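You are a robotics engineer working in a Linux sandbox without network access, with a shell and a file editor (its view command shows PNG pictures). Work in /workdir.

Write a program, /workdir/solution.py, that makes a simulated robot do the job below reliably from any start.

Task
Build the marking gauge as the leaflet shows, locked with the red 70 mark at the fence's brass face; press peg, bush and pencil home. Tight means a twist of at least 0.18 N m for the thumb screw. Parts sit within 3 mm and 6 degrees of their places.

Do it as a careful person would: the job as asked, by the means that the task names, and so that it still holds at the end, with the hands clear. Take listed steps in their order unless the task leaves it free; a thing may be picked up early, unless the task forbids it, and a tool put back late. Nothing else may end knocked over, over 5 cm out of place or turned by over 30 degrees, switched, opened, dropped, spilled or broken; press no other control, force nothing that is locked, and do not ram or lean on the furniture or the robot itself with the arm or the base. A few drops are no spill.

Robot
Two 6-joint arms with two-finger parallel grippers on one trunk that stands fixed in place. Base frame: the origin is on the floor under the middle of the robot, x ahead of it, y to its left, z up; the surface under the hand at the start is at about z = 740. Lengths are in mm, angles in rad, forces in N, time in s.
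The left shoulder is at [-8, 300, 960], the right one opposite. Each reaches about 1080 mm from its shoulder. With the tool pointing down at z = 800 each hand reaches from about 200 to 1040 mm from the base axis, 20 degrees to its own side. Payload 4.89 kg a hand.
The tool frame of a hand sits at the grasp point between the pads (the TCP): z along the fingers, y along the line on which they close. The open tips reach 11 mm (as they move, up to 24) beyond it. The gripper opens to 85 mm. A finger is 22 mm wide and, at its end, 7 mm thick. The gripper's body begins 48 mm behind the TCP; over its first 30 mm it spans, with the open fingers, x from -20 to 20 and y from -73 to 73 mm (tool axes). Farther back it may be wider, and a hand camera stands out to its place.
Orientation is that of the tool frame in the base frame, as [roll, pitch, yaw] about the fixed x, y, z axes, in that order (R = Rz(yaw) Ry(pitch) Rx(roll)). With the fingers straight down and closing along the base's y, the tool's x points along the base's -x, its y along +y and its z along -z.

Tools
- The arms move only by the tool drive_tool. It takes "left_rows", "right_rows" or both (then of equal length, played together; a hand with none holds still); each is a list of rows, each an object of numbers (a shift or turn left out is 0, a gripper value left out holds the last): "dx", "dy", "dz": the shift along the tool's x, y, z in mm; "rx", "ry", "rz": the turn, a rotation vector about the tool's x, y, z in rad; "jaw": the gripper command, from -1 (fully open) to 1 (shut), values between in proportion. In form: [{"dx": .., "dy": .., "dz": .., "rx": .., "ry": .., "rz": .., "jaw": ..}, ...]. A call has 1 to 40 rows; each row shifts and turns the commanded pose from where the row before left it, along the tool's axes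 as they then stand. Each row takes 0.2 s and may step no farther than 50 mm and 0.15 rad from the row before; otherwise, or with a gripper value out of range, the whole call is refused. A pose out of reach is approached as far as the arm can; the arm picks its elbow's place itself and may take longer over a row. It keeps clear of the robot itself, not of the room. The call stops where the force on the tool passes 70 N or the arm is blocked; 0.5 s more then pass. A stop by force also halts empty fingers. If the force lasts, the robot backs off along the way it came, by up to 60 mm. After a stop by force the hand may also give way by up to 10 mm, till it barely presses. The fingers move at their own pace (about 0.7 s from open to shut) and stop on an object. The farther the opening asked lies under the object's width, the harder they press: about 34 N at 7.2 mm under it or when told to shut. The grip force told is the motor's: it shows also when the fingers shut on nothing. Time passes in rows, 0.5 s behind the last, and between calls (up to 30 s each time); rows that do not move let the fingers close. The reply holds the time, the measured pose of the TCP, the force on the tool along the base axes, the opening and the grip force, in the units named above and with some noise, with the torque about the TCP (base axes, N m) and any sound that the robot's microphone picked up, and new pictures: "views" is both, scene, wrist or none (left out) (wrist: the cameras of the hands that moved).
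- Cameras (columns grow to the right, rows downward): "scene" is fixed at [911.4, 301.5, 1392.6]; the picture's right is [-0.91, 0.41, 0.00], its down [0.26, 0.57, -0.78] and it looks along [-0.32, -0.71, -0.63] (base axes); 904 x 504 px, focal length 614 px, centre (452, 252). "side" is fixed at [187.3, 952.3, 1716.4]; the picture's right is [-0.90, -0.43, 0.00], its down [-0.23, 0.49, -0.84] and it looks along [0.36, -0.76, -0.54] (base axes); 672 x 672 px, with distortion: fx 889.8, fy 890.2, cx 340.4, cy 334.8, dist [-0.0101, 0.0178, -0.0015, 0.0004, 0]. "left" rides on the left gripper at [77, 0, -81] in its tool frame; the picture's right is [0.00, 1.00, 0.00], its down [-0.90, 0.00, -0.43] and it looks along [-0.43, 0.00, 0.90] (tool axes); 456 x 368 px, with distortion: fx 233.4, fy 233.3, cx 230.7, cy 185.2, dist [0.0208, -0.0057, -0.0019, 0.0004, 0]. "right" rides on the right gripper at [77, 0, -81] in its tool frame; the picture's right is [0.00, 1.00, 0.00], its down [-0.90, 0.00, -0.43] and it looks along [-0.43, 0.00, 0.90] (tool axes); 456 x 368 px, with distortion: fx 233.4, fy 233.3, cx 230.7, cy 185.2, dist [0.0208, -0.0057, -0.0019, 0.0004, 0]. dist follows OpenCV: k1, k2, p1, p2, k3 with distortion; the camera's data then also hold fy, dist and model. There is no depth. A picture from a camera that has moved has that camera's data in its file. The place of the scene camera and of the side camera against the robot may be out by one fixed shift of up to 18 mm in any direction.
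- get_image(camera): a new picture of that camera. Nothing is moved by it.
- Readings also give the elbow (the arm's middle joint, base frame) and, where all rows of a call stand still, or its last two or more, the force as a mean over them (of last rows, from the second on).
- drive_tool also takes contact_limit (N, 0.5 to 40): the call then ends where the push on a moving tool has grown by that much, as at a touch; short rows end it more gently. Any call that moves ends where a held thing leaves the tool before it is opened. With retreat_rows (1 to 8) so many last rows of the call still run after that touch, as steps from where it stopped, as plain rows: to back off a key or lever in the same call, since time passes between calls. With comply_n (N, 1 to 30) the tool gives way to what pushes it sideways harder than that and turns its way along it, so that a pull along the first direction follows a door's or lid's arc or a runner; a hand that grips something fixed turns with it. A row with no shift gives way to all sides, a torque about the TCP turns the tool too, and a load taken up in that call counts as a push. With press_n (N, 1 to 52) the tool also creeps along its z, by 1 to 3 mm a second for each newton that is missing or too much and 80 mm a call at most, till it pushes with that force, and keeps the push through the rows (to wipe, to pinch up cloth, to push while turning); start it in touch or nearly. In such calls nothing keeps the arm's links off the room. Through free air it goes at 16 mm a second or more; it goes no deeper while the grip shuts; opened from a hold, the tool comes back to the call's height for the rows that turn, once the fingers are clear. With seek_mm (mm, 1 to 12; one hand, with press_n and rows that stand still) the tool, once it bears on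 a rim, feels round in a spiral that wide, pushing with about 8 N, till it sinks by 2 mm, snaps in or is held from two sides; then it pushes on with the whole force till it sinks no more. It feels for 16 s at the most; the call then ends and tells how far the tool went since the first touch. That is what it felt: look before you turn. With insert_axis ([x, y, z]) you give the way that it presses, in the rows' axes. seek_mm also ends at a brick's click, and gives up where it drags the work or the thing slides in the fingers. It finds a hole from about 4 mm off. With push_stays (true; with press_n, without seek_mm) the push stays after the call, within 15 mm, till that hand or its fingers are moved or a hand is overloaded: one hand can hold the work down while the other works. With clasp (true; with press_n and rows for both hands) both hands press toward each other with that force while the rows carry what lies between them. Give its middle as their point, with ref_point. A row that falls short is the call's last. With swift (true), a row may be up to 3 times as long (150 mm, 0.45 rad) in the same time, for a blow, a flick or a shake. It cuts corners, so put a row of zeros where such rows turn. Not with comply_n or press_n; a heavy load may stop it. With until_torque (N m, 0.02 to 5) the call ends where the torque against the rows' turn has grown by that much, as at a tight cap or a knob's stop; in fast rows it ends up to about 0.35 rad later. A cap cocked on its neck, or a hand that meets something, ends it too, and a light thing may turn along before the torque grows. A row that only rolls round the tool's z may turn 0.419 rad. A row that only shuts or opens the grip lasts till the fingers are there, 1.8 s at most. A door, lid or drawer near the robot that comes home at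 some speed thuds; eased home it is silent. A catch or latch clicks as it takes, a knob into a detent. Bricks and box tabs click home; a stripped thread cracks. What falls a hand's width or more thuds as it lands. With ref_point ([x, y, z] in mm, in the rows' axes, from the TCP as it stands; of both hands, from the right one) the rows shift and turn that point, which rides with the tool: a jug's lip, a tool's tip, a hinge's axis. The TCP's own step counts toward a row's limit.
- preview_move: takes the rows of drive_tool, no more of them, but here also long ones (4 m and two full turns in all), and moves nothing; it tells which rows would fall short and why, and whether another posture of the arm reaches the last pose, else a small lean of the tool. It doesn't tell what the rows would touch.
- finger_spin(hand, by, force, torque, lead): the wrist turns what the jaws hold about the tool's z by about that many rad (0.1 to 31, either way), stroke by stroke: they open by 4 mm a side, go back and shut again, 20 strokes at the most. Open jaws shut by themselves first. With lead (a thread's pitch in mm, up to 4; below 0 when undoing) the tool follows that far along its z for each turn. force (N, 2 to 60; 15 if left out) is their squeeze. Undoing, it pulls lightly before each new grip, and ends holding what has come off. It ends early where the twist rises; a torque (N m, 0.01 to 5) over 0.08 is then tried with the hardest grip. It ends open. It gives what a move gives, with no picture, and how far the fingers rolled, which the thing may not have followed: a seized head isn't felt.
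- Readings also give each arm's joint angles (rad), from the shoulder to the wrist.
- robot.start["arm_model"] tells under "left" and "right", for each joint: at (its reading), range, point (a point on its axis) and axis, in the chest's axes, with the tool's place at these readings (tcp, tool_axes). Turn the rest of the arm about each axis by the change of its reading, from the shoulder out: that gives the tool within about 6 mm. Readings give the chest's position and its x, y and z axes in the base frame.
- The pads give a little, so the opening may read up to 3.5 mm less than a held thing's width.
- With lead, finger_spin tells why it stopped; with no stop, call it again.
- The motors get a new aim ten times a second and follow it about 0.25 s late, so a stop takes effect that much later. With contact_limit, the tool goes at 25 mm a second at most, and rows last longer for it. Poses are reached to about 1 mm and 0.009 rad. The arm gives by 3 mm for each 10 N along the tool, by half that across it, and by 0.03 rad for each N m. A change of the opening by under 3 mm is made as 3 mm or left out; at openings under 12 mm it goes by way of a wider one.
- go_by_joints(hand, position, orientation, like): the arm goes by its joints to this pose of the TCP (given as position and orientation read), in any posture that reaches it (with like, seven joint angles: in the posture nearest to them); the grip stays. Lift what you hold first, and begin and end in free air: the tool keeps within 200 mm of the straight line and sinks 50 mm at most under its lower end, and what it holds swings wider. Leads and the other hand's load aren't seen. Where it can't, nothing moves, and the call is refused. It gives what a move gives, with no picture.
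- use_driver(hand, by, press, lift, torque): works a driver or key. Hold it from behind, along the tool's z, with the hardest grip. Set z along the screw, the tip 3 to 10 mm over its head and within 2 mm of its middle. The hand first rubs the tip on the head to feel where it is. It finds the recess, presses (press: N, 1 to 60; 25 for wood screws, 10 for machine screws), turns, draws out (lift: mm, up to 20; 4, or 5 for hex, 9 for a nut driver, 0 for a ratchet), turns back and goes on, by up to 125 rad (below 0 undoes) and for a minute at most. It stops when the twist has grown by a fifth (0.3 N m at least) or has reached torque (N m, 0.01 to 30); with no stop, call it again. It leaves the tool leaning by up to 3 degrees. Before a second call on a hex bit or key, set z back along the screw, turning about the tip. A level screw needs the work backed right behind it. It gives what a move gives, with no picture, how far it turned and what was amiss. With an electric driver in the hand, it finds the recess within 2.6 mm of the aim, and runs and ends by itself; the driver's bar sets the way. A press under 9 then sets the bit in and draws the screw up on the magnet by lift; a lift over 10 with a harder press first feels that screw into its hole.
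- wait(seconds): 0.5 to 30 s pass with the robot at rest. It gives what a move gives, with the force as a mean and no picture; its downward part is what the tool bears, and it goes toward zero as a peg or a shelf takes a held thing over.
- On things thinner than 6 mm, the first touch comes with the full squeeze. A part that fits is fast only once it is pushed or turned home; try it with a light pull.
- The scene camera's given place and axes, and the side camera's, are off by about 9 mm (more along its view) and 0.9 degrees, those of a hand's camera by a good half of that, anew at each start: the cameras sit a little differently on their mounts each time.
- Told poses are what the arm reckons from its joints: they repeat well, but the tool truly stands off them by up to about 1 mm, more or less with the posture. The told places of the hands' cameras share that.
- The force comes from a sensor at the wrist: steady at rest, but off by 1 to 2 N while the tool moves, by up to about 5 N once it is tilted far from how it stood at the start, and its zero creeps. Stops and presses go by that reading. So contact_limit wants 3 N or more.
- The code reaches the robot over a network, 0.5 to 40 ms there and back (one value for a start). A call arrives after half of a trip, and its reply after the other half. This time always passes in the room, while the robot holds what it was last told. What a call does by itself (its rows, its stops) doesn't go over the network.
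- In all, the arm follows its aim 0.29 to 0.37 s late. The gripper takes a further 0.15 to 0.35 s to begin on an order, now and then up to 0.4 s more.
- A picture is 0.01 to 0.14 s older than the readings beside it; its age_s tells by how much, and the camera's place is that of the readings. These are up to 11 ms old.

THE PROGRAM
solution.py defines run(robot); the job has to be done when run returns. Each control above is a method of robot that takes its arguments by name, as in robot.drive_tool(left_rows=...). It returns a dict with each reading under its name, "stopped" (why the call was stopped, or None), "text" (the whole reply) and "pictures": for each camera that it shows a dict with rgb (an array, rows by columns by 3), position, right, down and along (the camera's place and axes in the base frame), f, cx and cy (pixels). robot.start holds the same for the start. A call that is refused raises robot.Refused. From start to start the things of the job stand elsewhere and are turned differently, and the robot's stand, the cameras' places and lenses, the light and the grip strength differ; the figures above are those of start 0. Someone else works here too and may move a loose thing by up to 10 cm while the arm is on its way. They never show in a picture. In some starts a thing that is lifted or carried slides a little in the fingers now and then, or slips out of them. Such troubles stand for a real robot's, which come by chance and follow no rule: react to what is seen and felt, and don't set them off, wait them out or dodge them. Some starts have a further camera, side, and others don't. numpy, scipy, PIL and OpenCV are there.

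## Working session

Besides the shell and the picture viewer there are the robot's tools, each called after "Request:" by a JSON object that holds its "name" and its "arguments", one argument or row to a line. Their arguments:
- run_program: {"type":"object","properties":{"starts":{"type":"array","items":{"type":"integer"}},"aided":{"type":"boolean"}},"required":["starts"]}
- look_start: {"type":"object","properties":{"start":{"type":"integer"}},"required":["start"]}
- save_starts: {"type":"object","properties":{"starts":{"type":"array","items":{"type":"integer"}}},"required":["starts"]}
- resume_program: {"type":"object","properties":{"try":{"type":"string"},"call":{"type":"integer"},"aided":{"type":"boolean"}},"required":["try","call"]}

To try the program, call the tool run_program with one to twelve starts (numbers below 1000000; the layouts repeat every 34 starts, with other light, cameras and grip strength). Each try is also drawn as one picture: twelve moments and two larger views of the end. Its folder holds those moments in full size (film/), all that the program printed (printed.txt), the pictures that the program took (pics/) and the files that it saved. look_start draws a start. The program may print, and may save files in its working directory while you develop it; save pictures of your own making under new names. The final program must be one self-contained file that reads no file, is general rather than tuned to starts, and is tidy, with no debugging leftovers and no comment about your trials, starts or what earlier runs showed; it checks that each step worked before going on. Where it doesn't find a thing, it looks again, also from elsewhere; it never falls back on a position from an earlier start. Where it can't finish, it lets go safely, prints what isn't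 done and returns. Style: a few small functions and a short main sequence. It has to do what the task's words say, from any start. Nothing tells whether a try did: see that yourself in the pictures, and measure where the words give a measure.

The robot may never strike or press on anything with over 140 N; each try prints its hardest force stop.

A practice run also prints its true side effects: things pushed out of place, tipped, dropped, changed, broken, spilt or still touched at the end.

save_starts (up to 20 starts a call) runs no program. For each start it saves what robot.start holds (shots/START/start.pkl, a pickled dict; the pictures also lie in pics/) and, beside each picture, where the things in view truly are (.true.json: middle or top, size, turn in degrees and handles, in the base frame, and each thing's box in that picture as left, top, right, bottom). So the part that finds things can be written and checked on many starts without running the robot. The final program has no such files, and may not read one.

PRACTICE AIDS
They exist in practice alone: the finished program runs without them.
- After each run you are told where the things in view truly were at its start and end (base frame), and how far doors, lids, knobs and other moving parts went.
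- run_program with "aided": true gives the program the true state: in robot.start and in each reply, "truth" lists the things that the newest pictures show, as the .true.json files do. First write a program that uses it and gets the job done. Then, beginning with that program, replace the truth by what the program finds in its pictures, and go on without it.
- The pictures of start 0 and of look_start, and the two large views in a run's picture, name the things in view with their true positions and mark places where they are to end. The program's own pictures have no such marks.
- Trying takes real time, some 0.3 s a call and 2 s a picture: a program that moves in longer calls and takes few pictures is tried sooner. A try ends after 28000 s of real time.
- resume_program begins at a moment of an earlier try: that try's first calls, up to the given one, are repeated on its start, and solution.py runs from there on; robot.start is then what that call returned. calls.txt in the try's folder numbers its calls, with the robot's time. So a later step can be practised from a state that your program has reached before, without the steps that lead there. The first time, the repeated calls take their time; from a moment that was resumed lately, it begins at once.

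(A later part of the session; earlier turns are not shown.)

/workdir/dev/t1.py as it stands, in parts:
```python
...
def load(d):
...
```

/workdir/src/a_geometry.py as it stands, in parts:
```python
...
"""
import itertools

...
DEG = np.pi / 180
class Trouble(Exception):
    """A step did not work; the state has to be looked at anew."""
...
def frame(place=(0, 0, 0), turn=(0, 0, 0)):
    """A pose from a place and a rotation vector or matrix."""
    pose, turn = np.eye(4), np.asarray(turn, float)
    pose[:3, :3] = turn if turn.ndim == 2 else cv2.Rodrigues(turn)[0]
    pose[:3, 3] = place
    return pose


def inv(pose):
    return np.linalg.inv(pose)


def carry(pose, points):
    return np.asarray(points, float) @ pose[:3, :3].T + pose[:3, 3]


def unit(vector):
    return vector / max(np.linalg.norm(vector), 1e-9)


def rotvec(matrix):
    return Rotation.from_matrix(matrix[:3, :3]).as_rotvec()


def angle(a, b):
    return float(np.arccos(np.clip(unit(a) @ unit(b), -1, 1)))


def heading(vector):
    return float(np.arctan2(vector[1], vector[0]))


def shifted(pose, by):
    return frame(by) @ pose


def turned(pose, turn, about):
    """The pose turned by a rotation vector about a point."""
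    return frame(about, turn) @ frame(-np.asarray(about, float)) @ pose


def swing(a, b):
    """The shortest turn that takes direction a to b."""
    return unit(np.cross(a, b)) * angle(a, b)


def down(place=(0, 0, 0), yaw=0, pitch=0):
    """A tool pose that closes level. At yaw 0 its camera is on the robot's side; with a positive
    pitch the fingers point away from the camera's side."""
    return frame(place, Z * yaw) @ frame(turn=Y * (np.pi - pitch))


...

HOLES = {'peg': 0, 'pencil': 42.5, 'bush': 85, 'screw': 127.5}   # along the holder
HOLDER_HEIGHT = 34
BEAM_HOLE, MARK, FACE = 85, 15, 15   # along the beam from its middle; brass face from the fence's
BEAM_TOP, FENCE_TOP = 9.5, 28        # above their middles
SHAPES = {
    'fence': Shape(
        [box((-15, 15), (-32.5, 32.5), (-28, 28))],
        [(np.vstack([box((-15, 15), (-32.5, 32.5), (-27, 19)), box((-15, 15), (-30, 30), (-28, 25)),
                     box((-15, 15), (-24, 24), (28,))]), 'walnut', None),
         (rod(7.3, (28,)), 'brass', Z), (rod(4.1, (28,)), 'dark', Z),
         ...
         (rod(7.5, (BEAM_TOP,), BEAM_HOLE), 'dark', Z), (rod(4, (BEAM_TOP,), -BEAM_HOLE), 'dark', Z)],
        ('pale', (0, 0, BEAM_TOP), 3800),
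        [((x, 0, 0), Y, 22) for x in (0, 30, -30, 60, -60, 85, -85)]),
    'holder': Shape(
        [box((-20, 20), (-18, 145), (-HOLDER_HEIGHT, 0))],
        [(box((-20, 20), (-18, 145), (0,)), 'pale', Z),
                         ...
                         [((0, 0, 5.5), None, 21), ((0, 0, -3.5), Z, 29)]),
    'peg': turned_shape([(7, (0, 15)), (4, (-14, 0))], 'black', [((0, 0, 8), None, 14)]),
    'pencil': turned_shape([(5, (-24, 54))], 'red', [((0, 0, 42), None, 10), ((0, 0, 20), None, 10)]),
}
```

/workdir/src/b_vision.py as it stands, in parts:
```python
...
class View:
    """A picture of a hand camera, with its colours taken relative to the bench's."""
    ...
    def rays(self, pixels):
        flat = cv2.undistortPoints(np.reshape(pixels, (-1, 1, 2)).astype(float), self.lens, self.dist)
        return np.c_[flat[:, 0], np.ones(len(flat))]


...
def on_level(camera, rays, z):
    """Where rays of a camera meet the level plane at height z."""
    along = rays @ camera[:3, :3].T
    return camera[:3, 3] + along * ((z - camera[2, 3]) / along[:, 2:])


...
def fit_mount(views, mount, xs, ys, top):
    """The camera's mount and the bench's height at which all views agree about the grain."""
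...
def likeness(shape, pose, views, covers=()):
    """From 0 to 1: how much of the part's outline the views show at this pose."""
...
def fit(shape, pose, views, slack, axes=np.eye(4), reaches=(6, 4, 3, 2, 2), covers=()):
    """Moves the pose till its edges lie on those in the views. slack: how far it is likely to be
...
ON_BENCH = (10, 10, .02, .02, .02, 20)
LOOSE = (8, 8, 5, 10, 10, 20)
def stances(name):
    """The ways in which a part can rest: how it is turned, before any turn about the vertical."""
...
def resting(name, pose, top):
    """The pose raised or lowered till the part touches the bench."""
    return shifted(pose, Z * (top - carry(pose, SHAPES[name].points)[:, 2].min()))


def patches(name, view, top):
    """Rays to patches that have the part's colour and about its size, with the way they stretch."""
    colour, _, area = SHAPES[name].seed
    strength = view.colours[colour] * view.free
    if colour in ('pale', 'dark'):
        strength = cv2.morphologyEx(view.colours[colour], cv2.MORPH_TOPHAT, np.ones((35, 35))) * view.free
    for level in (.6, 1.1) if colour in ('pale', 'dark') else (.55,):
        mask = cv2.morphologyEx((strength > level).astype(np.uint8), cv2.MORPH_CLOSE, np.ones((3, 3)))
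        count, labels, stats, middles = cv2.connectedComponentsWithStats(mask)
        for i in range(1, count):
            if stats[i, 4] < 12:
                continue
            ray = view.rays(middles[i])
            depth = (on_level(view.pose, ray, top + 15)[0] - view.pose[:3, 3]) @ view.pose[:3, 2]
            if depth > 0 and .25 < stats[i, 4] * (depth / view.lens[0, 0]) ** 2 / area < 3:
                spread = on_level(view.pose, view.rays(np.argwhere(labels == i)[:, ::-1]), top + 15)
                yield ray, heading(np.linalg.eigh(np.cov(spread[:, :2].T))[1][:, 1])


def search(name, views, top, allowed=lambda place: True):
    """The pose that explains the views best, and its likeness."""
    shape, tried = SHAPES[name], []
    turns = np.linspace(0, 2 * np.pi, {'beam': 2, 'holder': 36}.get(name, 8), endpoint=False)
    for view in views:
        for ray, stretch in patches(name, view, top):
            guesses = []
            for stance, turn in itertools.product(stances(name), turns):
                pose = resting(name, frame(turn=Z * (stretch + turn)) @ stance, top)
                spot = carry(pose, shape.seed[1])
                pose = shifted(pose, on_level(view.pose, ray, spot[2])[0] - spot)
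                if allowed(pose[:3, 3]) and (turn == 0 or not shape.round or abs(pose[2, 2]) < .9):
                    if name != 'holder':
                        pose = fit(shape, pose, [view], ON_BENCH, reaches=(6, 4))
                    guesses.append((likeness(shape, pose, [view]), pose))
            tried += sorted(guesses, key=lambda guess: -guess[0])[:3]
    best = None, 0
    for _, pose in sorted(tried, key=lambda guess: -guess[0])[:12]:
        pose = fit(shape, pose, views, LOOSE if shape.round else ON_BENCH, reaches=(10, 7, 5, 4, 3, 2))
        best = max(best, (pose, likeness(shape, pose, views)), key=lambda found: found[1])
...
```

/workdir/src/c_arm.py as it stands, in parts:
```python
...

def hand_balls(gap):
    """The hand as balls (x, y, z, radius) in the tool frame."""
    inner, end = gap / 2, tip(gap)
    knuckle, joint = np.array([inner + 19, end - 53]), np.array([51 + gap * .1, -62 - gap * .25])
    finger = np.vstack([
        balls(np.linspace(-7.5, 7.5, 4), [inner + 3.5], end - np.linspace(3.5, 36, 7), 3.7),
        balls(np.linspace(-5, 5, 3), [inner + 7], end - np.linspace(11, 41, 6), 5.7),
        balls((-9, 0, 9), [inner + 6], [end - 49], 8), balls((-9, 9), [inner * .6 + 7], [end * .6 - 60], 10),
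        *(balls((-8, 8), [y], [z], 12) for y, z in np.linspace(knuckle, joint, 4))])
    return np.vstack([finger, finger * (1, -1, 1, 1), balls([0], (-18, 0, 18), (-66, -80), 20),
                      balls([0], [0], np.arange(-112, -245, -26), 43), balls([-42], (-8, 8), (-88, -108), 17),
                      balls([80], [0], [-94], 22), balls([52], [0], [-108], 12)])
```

View /tmp/a.png

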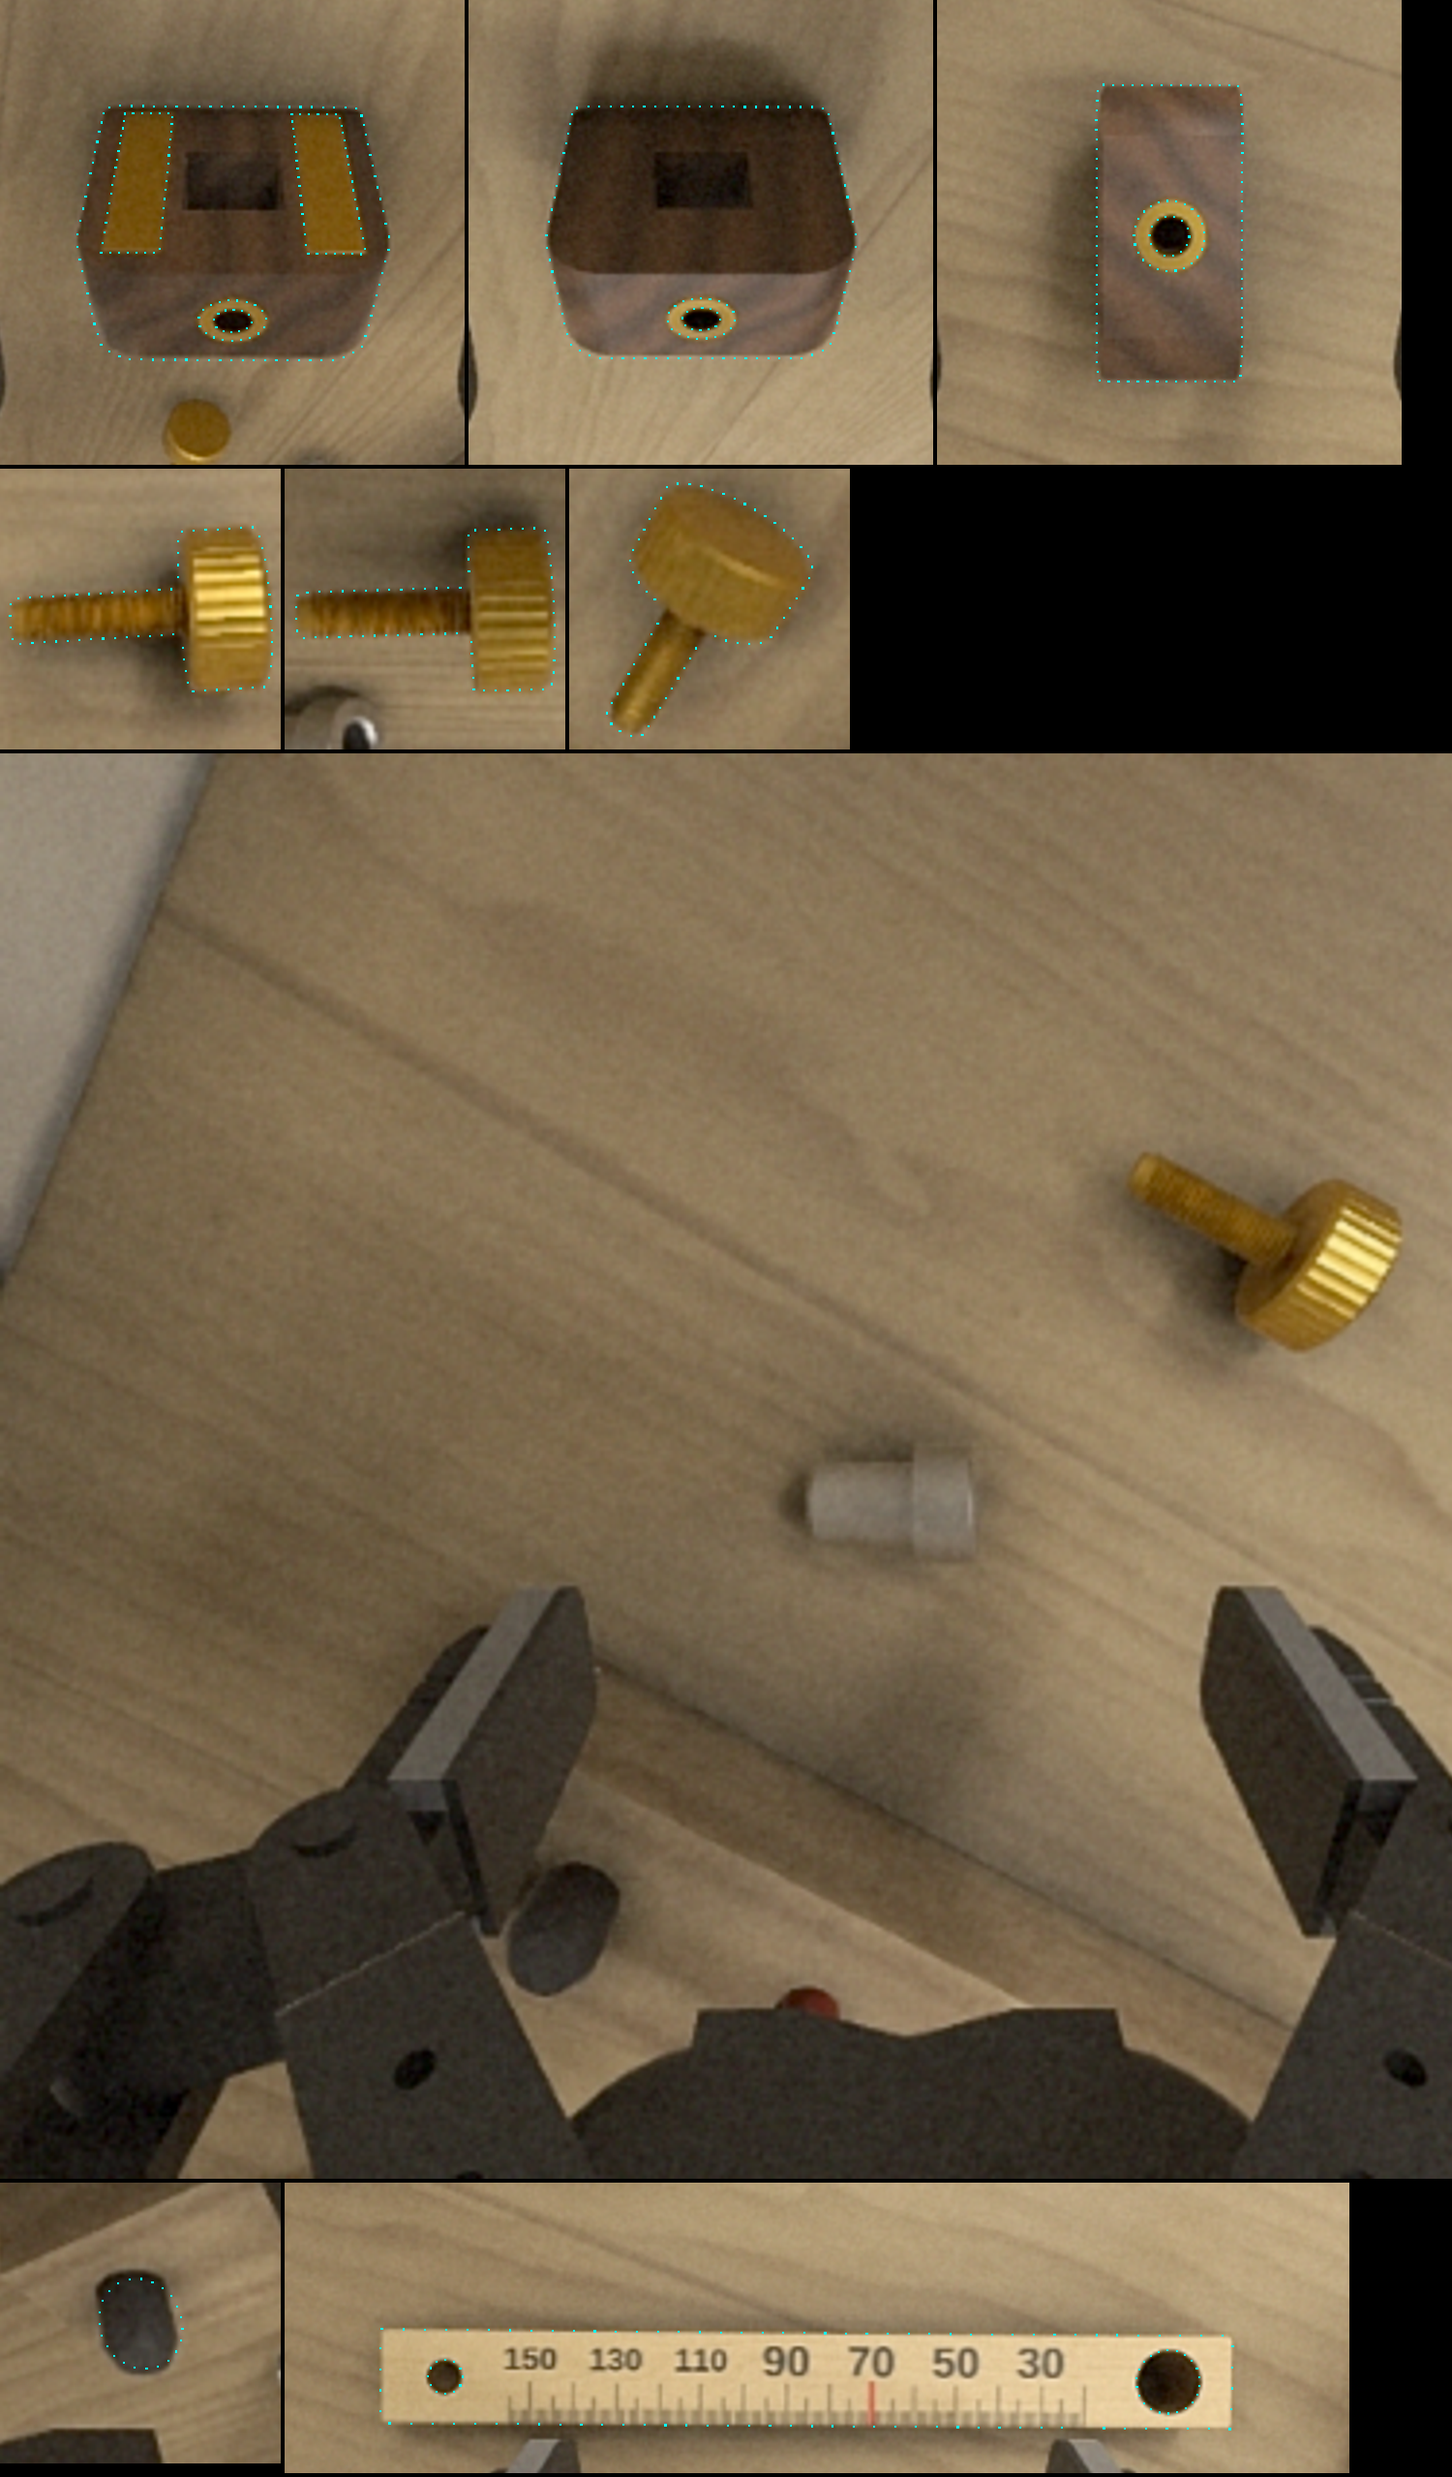

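```bash
cd /workdir; python3 - <<'E'
import pickle
print({(h,tuple(s['arm_model'][h]['point'][0]),str(s['arm_model'][h]['range'])) for i in range(34) for s in [pickle.load(open(f'shots/{i}/start.pkl','rb'))] for h in ['left','right']})
E
python3 - <<'E'
import re
p='/workdir/src/a_geometry.py'; s=open(p).read()
s=s.replace("{'peg': 0, 'pencil': 42.5, 'bush': 85, 'screw': 127.5}","{'peg': 0, 'pencil': 42, 'bush': 84, 'screw': 126}").replace("HOLDER_HEIGHT = 34","HOLDER_HEIGHT = 36")
s=s.replace("(-18, 145)","(-18, 144)").replace("[(7, (0, 15)), (4, (-14, 0))], 'black', [((0, 0, 8), None, 14)]","[(7, (0, 14)), (4, (-16, 0))], 'black', [((0, 0, 7), None, 14)]").replace("(5, (-24, 54))","(5, (-32, 52))")
s=s.replace("('pale', (0, 0, BEAM_TOP), 3800)","('dark', (BEAM_HOLE, 0, BEAM_TOP), 180)")
open(p,'w').write(s)
E
cat >> src/c_arm.py <<'E'


class Arm:
    UPPER, FORE, WRIST, HAND = 425, 392, 100, 242   # link lengths; HAND: from the wrist to the TCP
    SPIN = 2.95                                     # range of the last joint, less a margin

    def __init__(self, robot, side):
        self.robot, self.side = robot, side
        self.base = np.add(robot.start['chest position'], robot.start['arm_model'][side]['point'][0])
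        self.inward = 1 if side == 'right' else -1
        self.read(robot.start)
        self.aim, self.wood, self.top = self.pose, None, 740.
        picture = robot.start['pictures'][side]
        self.mount = frame(np.array([picture['right'], picture['down'], picture['along']])
                           @ (picture['position'] - self.pose[:3, 3]))

    def read(self, reply):
        self.pose = frame(reply[self.side + '_position'],
                          Rotation.from_euler('xyz', reply[self.side + '_orientation']).as_matrix())
        self.gap = reply[self.side + '_finger_gap']
        self.force = np.array(reply[self.side + '_force'])
        self.torque = np.array(reply[self.side + '_wrist_torque'])
        return reply

    def wrist(self, place, along):
        """The wrist's middle, the way its link points and the normal of the arm's plane."""
        middle = place - self.HAND * along
        out = middle - self.base
        turn = heading(out) - self.inward * np.arcsin(134 / max(np.hypot(*out[:2]), 135))
        normal = np.array([-np.sin(turn), np.cos(turn), 0])
        return middle, unit(np.cross(along, normal)), normal * self.inward

    def spin(self, tool):
        link = self.wrist(tool[:3, 3], tool[:3, 2])[1]
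        return np.arctan2(link @ tool[:3, 1], -link @ tool[:3, 0])

    def links(self, tool):
        """The arm as balls when the tool is at this pose, or None if it does not get there."""
        middle, link, normal = self.wrist(tool[:3, 3], tool[:3, 2])
        end, shoulder = middle - self.WRIST * link, self.base + 134 * normal
        span = np.linalg.norm(end - shoulder)
        if not 215 < span < 808 or abs(self.spin(tool)) > self.SPIN or abs(tool[:3, 2] @ normal) > .9:
            return None
        way, part = unit(end - shoulder), (self.UPPER ** 2 - self.FORE ** 2 + span ** 2) / (2 * span)
        elbow = shoulder + part * way + np.sqrt(self.UPPER ** 2 - part ** 2) * unit(Z - way[2] * way)
        tubes = [(middle + 20 * link, end, 45, 4), (end + 15 * normal, end - 147 * normal, 47, 5),
                 (end - 127 * normal, elbow - 127 * normal, 45, 6), (elbow, elbow - 135 * normal, 62, 3)]
        return np.vstack([np.c_[np.linspace(a, b, n), [radius] * n] for a, b, radius, n in tubes])

    def hand(self, tool=None, gap=None):
        body = hand_balls(round(self.gap if gap is None else gap))
        return np.c_[carry(self.pose if tool is None else tool, body[:, :3]), body[:, 3]]

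    def line(self, start, end, step=45, turn=.13):
        """Poses on the way from start to end; the last joint turns evenly and so stays in its range."""
        first, last, tilt = self.spin(start), self.spin(end), swing(start[:3, 2], end[:3, 2])
        if np.linalg.norm(rotvec(inv(start) @ end)) < .3:
            last = first + (last - first + np.pi) % (2 * np.pi) - np.pi
        count = max(1, int(np.ceil(np.linalg.norm(end[:3, 3] - start[:3, 3]) / step)),
                    int(np.ceil(abs(last - first) / turn)))
        while True:
            poses = [start]
            for share in np.arange(1, count) / count:
                place = start[:3, 3] + share * (end[:3, 3] - start[:3, 3])
                along = frame(turn=tilt * share)[:3, :3] @ start[:3, 2]
                link = self.wrist(place, along)[1]
                poses.append(frame(place, np.array([-link, np.cross(link, along), along]).T)
                             @ frame(turn=Z * (first + share * (last - first))))
            poses.append(end)
            if all(np.trace(a[:3, :3].T @ b[:3, :3]) > 1 + 2 * np.cos(turn * 1.05) for a, b in zip(poses, poses[1:])):
                return poses[1:]
            count += 1 + count // 6

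    def drive(self, rows, **options):
        """Plays rows and tells why they were stopped, if they were."""
        stopped = self.read(self.robot.drive_tool(**{self.side + '_rows': rows}, **options))['stopped']
        if stopped or 'press_n' in options or 'comply_n' in options:
            self.aim = self.pose
        return stopped

    def follow(self, poses, **options):
        steps = [inv(a) @ b for a, b in zip([self.aim] + poses, poses)]
        rows = [dict(zip(('dx', 'dy', 'dz', 'rx', 'ry', 'rz'), map(float, (*step[:3, 3], *rotvec(step)))))
                for step in steps]
        self.aim = poses[-1]
        for first in range(0, len(rows), 40):
            if stopped := self.drive(rows[first:first + 40], **options):
                return stopped

    def move(self, *stations, step=45):
        """Goes through free air."""
        poses = [self.aim]
        for station in stations:
            poses += self.line(poses[-1], station, step)
        stopped = self.follow(poses[1:] + poses[-1:])
        if stopped or np.linalg.norm(self.pose[:3, 3] - self.aim[:3, 3]) > 12:
            self.aim = self.pose
            raise Trouble(f'the {self.side} arm did not get through: {stopped or "it fell short"}')

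    def settle(self, target, point=(0, 0, 0), within=.5):
        """Corrects the pose till a point of the tool is where it should be."""
        for _ in range(4):
            miss, twist = carry(target, point) - carry(self.pose, point), rotvec(target @ inv(self.pose))
            if np.linalg.norm(miss) < within and np.linalg.norm(twist) < .009:
                break
            twist *= np.linalg.norm(twist) > .007
            self.move(shifted(turned(self.aim, twist, carry(self.aim, point)), miss))
        self.aim = target

    def feel(self, target, force=5, step=3):
        """Goes gently towards the target, and tells whether it touched something on the way."""
        return bool(self.follow(self.line(self.aim, target, step), contact_limit=force))

    def grip(self, gap):
        self.drive([{'jaw': float(np.clip(1 - gap / 42.5, -1, 1))}])

    def look(self, other=None):
        picture = self.robot.get_image(camera=self.side)['pictures'][self.side]
        hands = np.vstack([arm.hand() for arm in (self, other) if arm])
        return View(picture, self.pose[:3, 3], self.mount, self.wood, hands)

    def calibrate(self, x, y, yaw):
        """Finds the camera's true mount and the bench's height from views of the bench around x, y."""
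        views = []
        for height, turn, pitch in ((200, -70, 0), (200, 70, 0), (130, 70, 0), (130, 0, 28), (130, 0, 0),
                                    (130, 0, -32), (130, -70, 0), (200, 0, 0)):
            self.move(down((x, y, self.top + height), yaw + turn * DEG, pitch * DEG))
            views.append(self.look())
        self.mount, self.top = fit_mount(views, self.mount, (x - 180, x + 180), (y - 200, y + 200), self.top)
        self.wood = np.median([view.wood for view in views], 0)
        return views
E
sed -i 's/^def hand_balls/@functools.cache\ndef hand_balls/' src/c_arm.py; sed -i 's/^import itertools/import functools\nimport itertools/' src/a_geometry.py
cat > dev/hooks.py <<'E'


# ---- development hooks
import pickle as _pk, sys as _sys, time as _time, traceback as _tb
_LOG=dict(views=[],notes=[]); _out=None; _TRUTH={}
def note(*a):
    np.set_printoptions(precision=1,suppress=True,linewidth=200)
    print(f'[{_W.n} t{_W.clock:.0f}]',*a,file=_out); _out.flush()
def desc(name,T):
    if T is None: return 'None'
    s=SHAPES[name]; mid=(s.points.min(0)+s.points.max(0))/2 if name!='holder' else np.zeros(3)
    yaw=heading(-T[:3,2]) if s.round else heading(T[:3,0])
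    return f'{np.round(carry(T,mid),1)} yaw {yaw/DEG:.1f} tilt {angle(T[:3,2],Z)/DEG:.1f}'
class _W:
    n=0; clock=0; last=None
    def __init__(s,r): s._r=r; s.start=r.start; s.Refused=r.Refused
    def __getattr__(s,k):
        def f(**kw):
            r=getattr(s._r,k)(**kw); _W.n+=1
            if 'clock' in r: _W.clock=r['clock']; _W.last=r
            if 'truth' in r: _TRUTH.update({t['name']:t for t in (r['truth']['things'] if isinstance(r['truth'],dict) else r['truth'])})
            known=('clock','left_','right_','chest','left joints','right joints','taken')
            extra=[l for l in r['text'].split('\n') if l.strip() and not l.startswith(known)]
            opts={a:(np.round(b,2).tolist() if isinstance(b,list) else b) for a,b in kw.items() if not a.endswith('rows') and a!='camera'}
            if extra or (opts and k!='get_image'):
                h='left' if 'left_rows' in kw or kw.get('hand')=='left' else 'right'
                note('   ',k,h,opts,r.get(h+'_position'),'F',r.get(h+'_force'),'M',r.get(h+'_wrist_torque'),'gap',r.get(h+'_finger_gap'),' | '.join(extra).replace('the force on the tool changed by as much as was asked; the commanded pose now lies on the row\'s line, as far along as the tool got','TOUCH')[:420])
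            return r
        return f
_look=Arm.look
def _looked(self,other=None):
    init=View.__init__
    def spy(v,picture,tcp,mount,wood=None,hands=()):
        _LOG['views'].append(dict(n=_W.n,side=self.side,picture=picture,tcp=tcp,mount=mount,wood=wood,hands=np.array(hands,np.float32),top=self.top,tool=self.pose,gap=self.gap,truth=dict(_TRUTH))); v.n=_W.n
        init(v,picture,tcp,mount,wood,hands)
    View.__init__=spy
    try: return _look(self,other)
    finally: View.__init__=init
Arm.look=_looked
_run=run
def run(robot):
    global _out
    _out=open('notes.txt','w'); t=_time.time()
    try: _run(_W(robot))
    except Exception:
        note(_tb.format_exc()); print('CRASH',_tb.format_exc()[-300:])
    finally:
        note('real',_time.time()-t); _pk.dump(_LOG,open('log.pkl','wb'))
E
cat > dev/build.sh <<'E'
#!/bin/bash
# usage: build.sh [extra main file]   (with hooks)
cd /workdir; cat src/*.py $1 dev/hooks.py > solution.py; python3 -c "import ast;ast.parse(open('solution.py').read())"
E
chmod +x dev/build.sh
cat > dev/x_survey.py <<'E'


def run(robot):
    left, right = Arm(robot,'left'), Arm(robot,'right')
    left.move(down((450,250,1050)))
    right.move(down((560,-300,1010)))
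    views=right.calibrate(560,-280,0)
    note(right.mount[:3,3],right.top)
    right.move(down((640,-330,1020)))
    views=[right.look(),views[-1]]
    holder,s=search('holder',views,right.top); note(desc('holder',holder),s)
    hx,hy=holder[:2,3]
    for dx,dy in ((-10,80),(-10,220),(-10,360),(-190,360),(-190,220),(-190,80)):
        right.move(down((hx+dx,hy+dy,right.top+190))); right.look()
E
python3 - <<'E'
p='/workdir/src/b_vision.py'; s=open(p).read()
s=s[:s.index('def patches(')]+'''def patches(name, view, top):
    """Rays to patches that have the part's colour and about its size, with the way they stretch."""
    colour, _, area = SHAPES[name].seed
    strength = view.colours[colour]
    if colour == 'dark':
        strength = cv2.morphologyEx(strength, cv2.MORPH_TOPHAT, np.ones((35, 35))) * .6
    mask = cv2.morphologyEx((strength * view.free > .55).astype(np.uint8), cv2.MORPH_OPEN, np.ones((3, 3)))
    count, labels, stats, middles = cv2.connectedComponentsWithStats(mask)
    for i in range(1, count):
        ray = view.rays(middles[i])
        depth = (on_level(view.pose, ray, top + 15)[0] - view.pose[:3, 3]) @ view.pose[:3, 2]
        if depth > 0 and .25 < stats[i, 4] * (depth / view.lens[0, 0]) ** 2 / area < 3:
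            spread = on_level(view.pose, view.rays(np.argwhere(labels == i)[:, ::-1]), top + 15)
            yield ray, heading(np.linalg.eigh(np.cov(spread[:, :2].T))[1][:, 1])


def search(name, views, top, allowed=lambda place: True):
    """The pose that explains the views best, and its likeness."""
    shape, tried = SHAPES[name], []
    turns = np.linspace(0, 2 * np.pi, {'beam': 120, 'holder': 60}.get(name, 8), endpoint=False)
    for view in views:
        for ray, stretch in patches(name, view, top):
            guesses = []
            for stance, turn in itertools.product(stances(name), turns):
                pose = resting(name, frame(turn=Z * (stretch + turn)) @ stance, top)
                spot = carry(pose, shape.seed[1])
                pose = shifted(pose, on_level(view.pose, ray, spot[2])[0] - spot)
                if allowed(pose[:3, 3]) and (turn == 0 or not shape.round or abs(pose[2, 2]) < .9):
                    if len(turns) == 8:
                        pose = fit(shape, pose, [view], ON_BENCH, reaches=(6, 4))
                    guesses.append((likeness(shape, pose, [view]), pose))
            tried += sorted(guesses, key=lambda guess: -guess[0])[:3]
    best = None, 0
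    for _, pose in sorted(tried, key=lambda guess: -guess[0])[:12]:
        pose = fit(shape, pose, views, LOOSE if shape.round else ON_BENCH, reaches=(10, 7, 5, 4, 3, 2))
        best = max(best, (pose, likeness(shape, pose, views)), key=lambda found: found[1])
    return best
'''
open(p,'w').write(s)
E
dev/build.sh dev/x_survey.py
```

```text
{('right', (60.0, -420.0, 0.0), '[[-2.96706, 2.96706], [-1.65806, 1.95477], [0.0, 0.0], [0.03491, 2.86234], [-1.15192, 4.76475], [-2.96706, 2.96706], [-3.05433, 3.05433]]'), ('left', (60.0, 420.0, 0.0), '[[-2.96706, 2.96706], [-1.65806, 1.95477], [0.0, 0.0], [0.03491, 2.86234], [-1.15192, 4.76475], [-2.96706, 2.96706], [-3.05433, 3.05433]]')}
```

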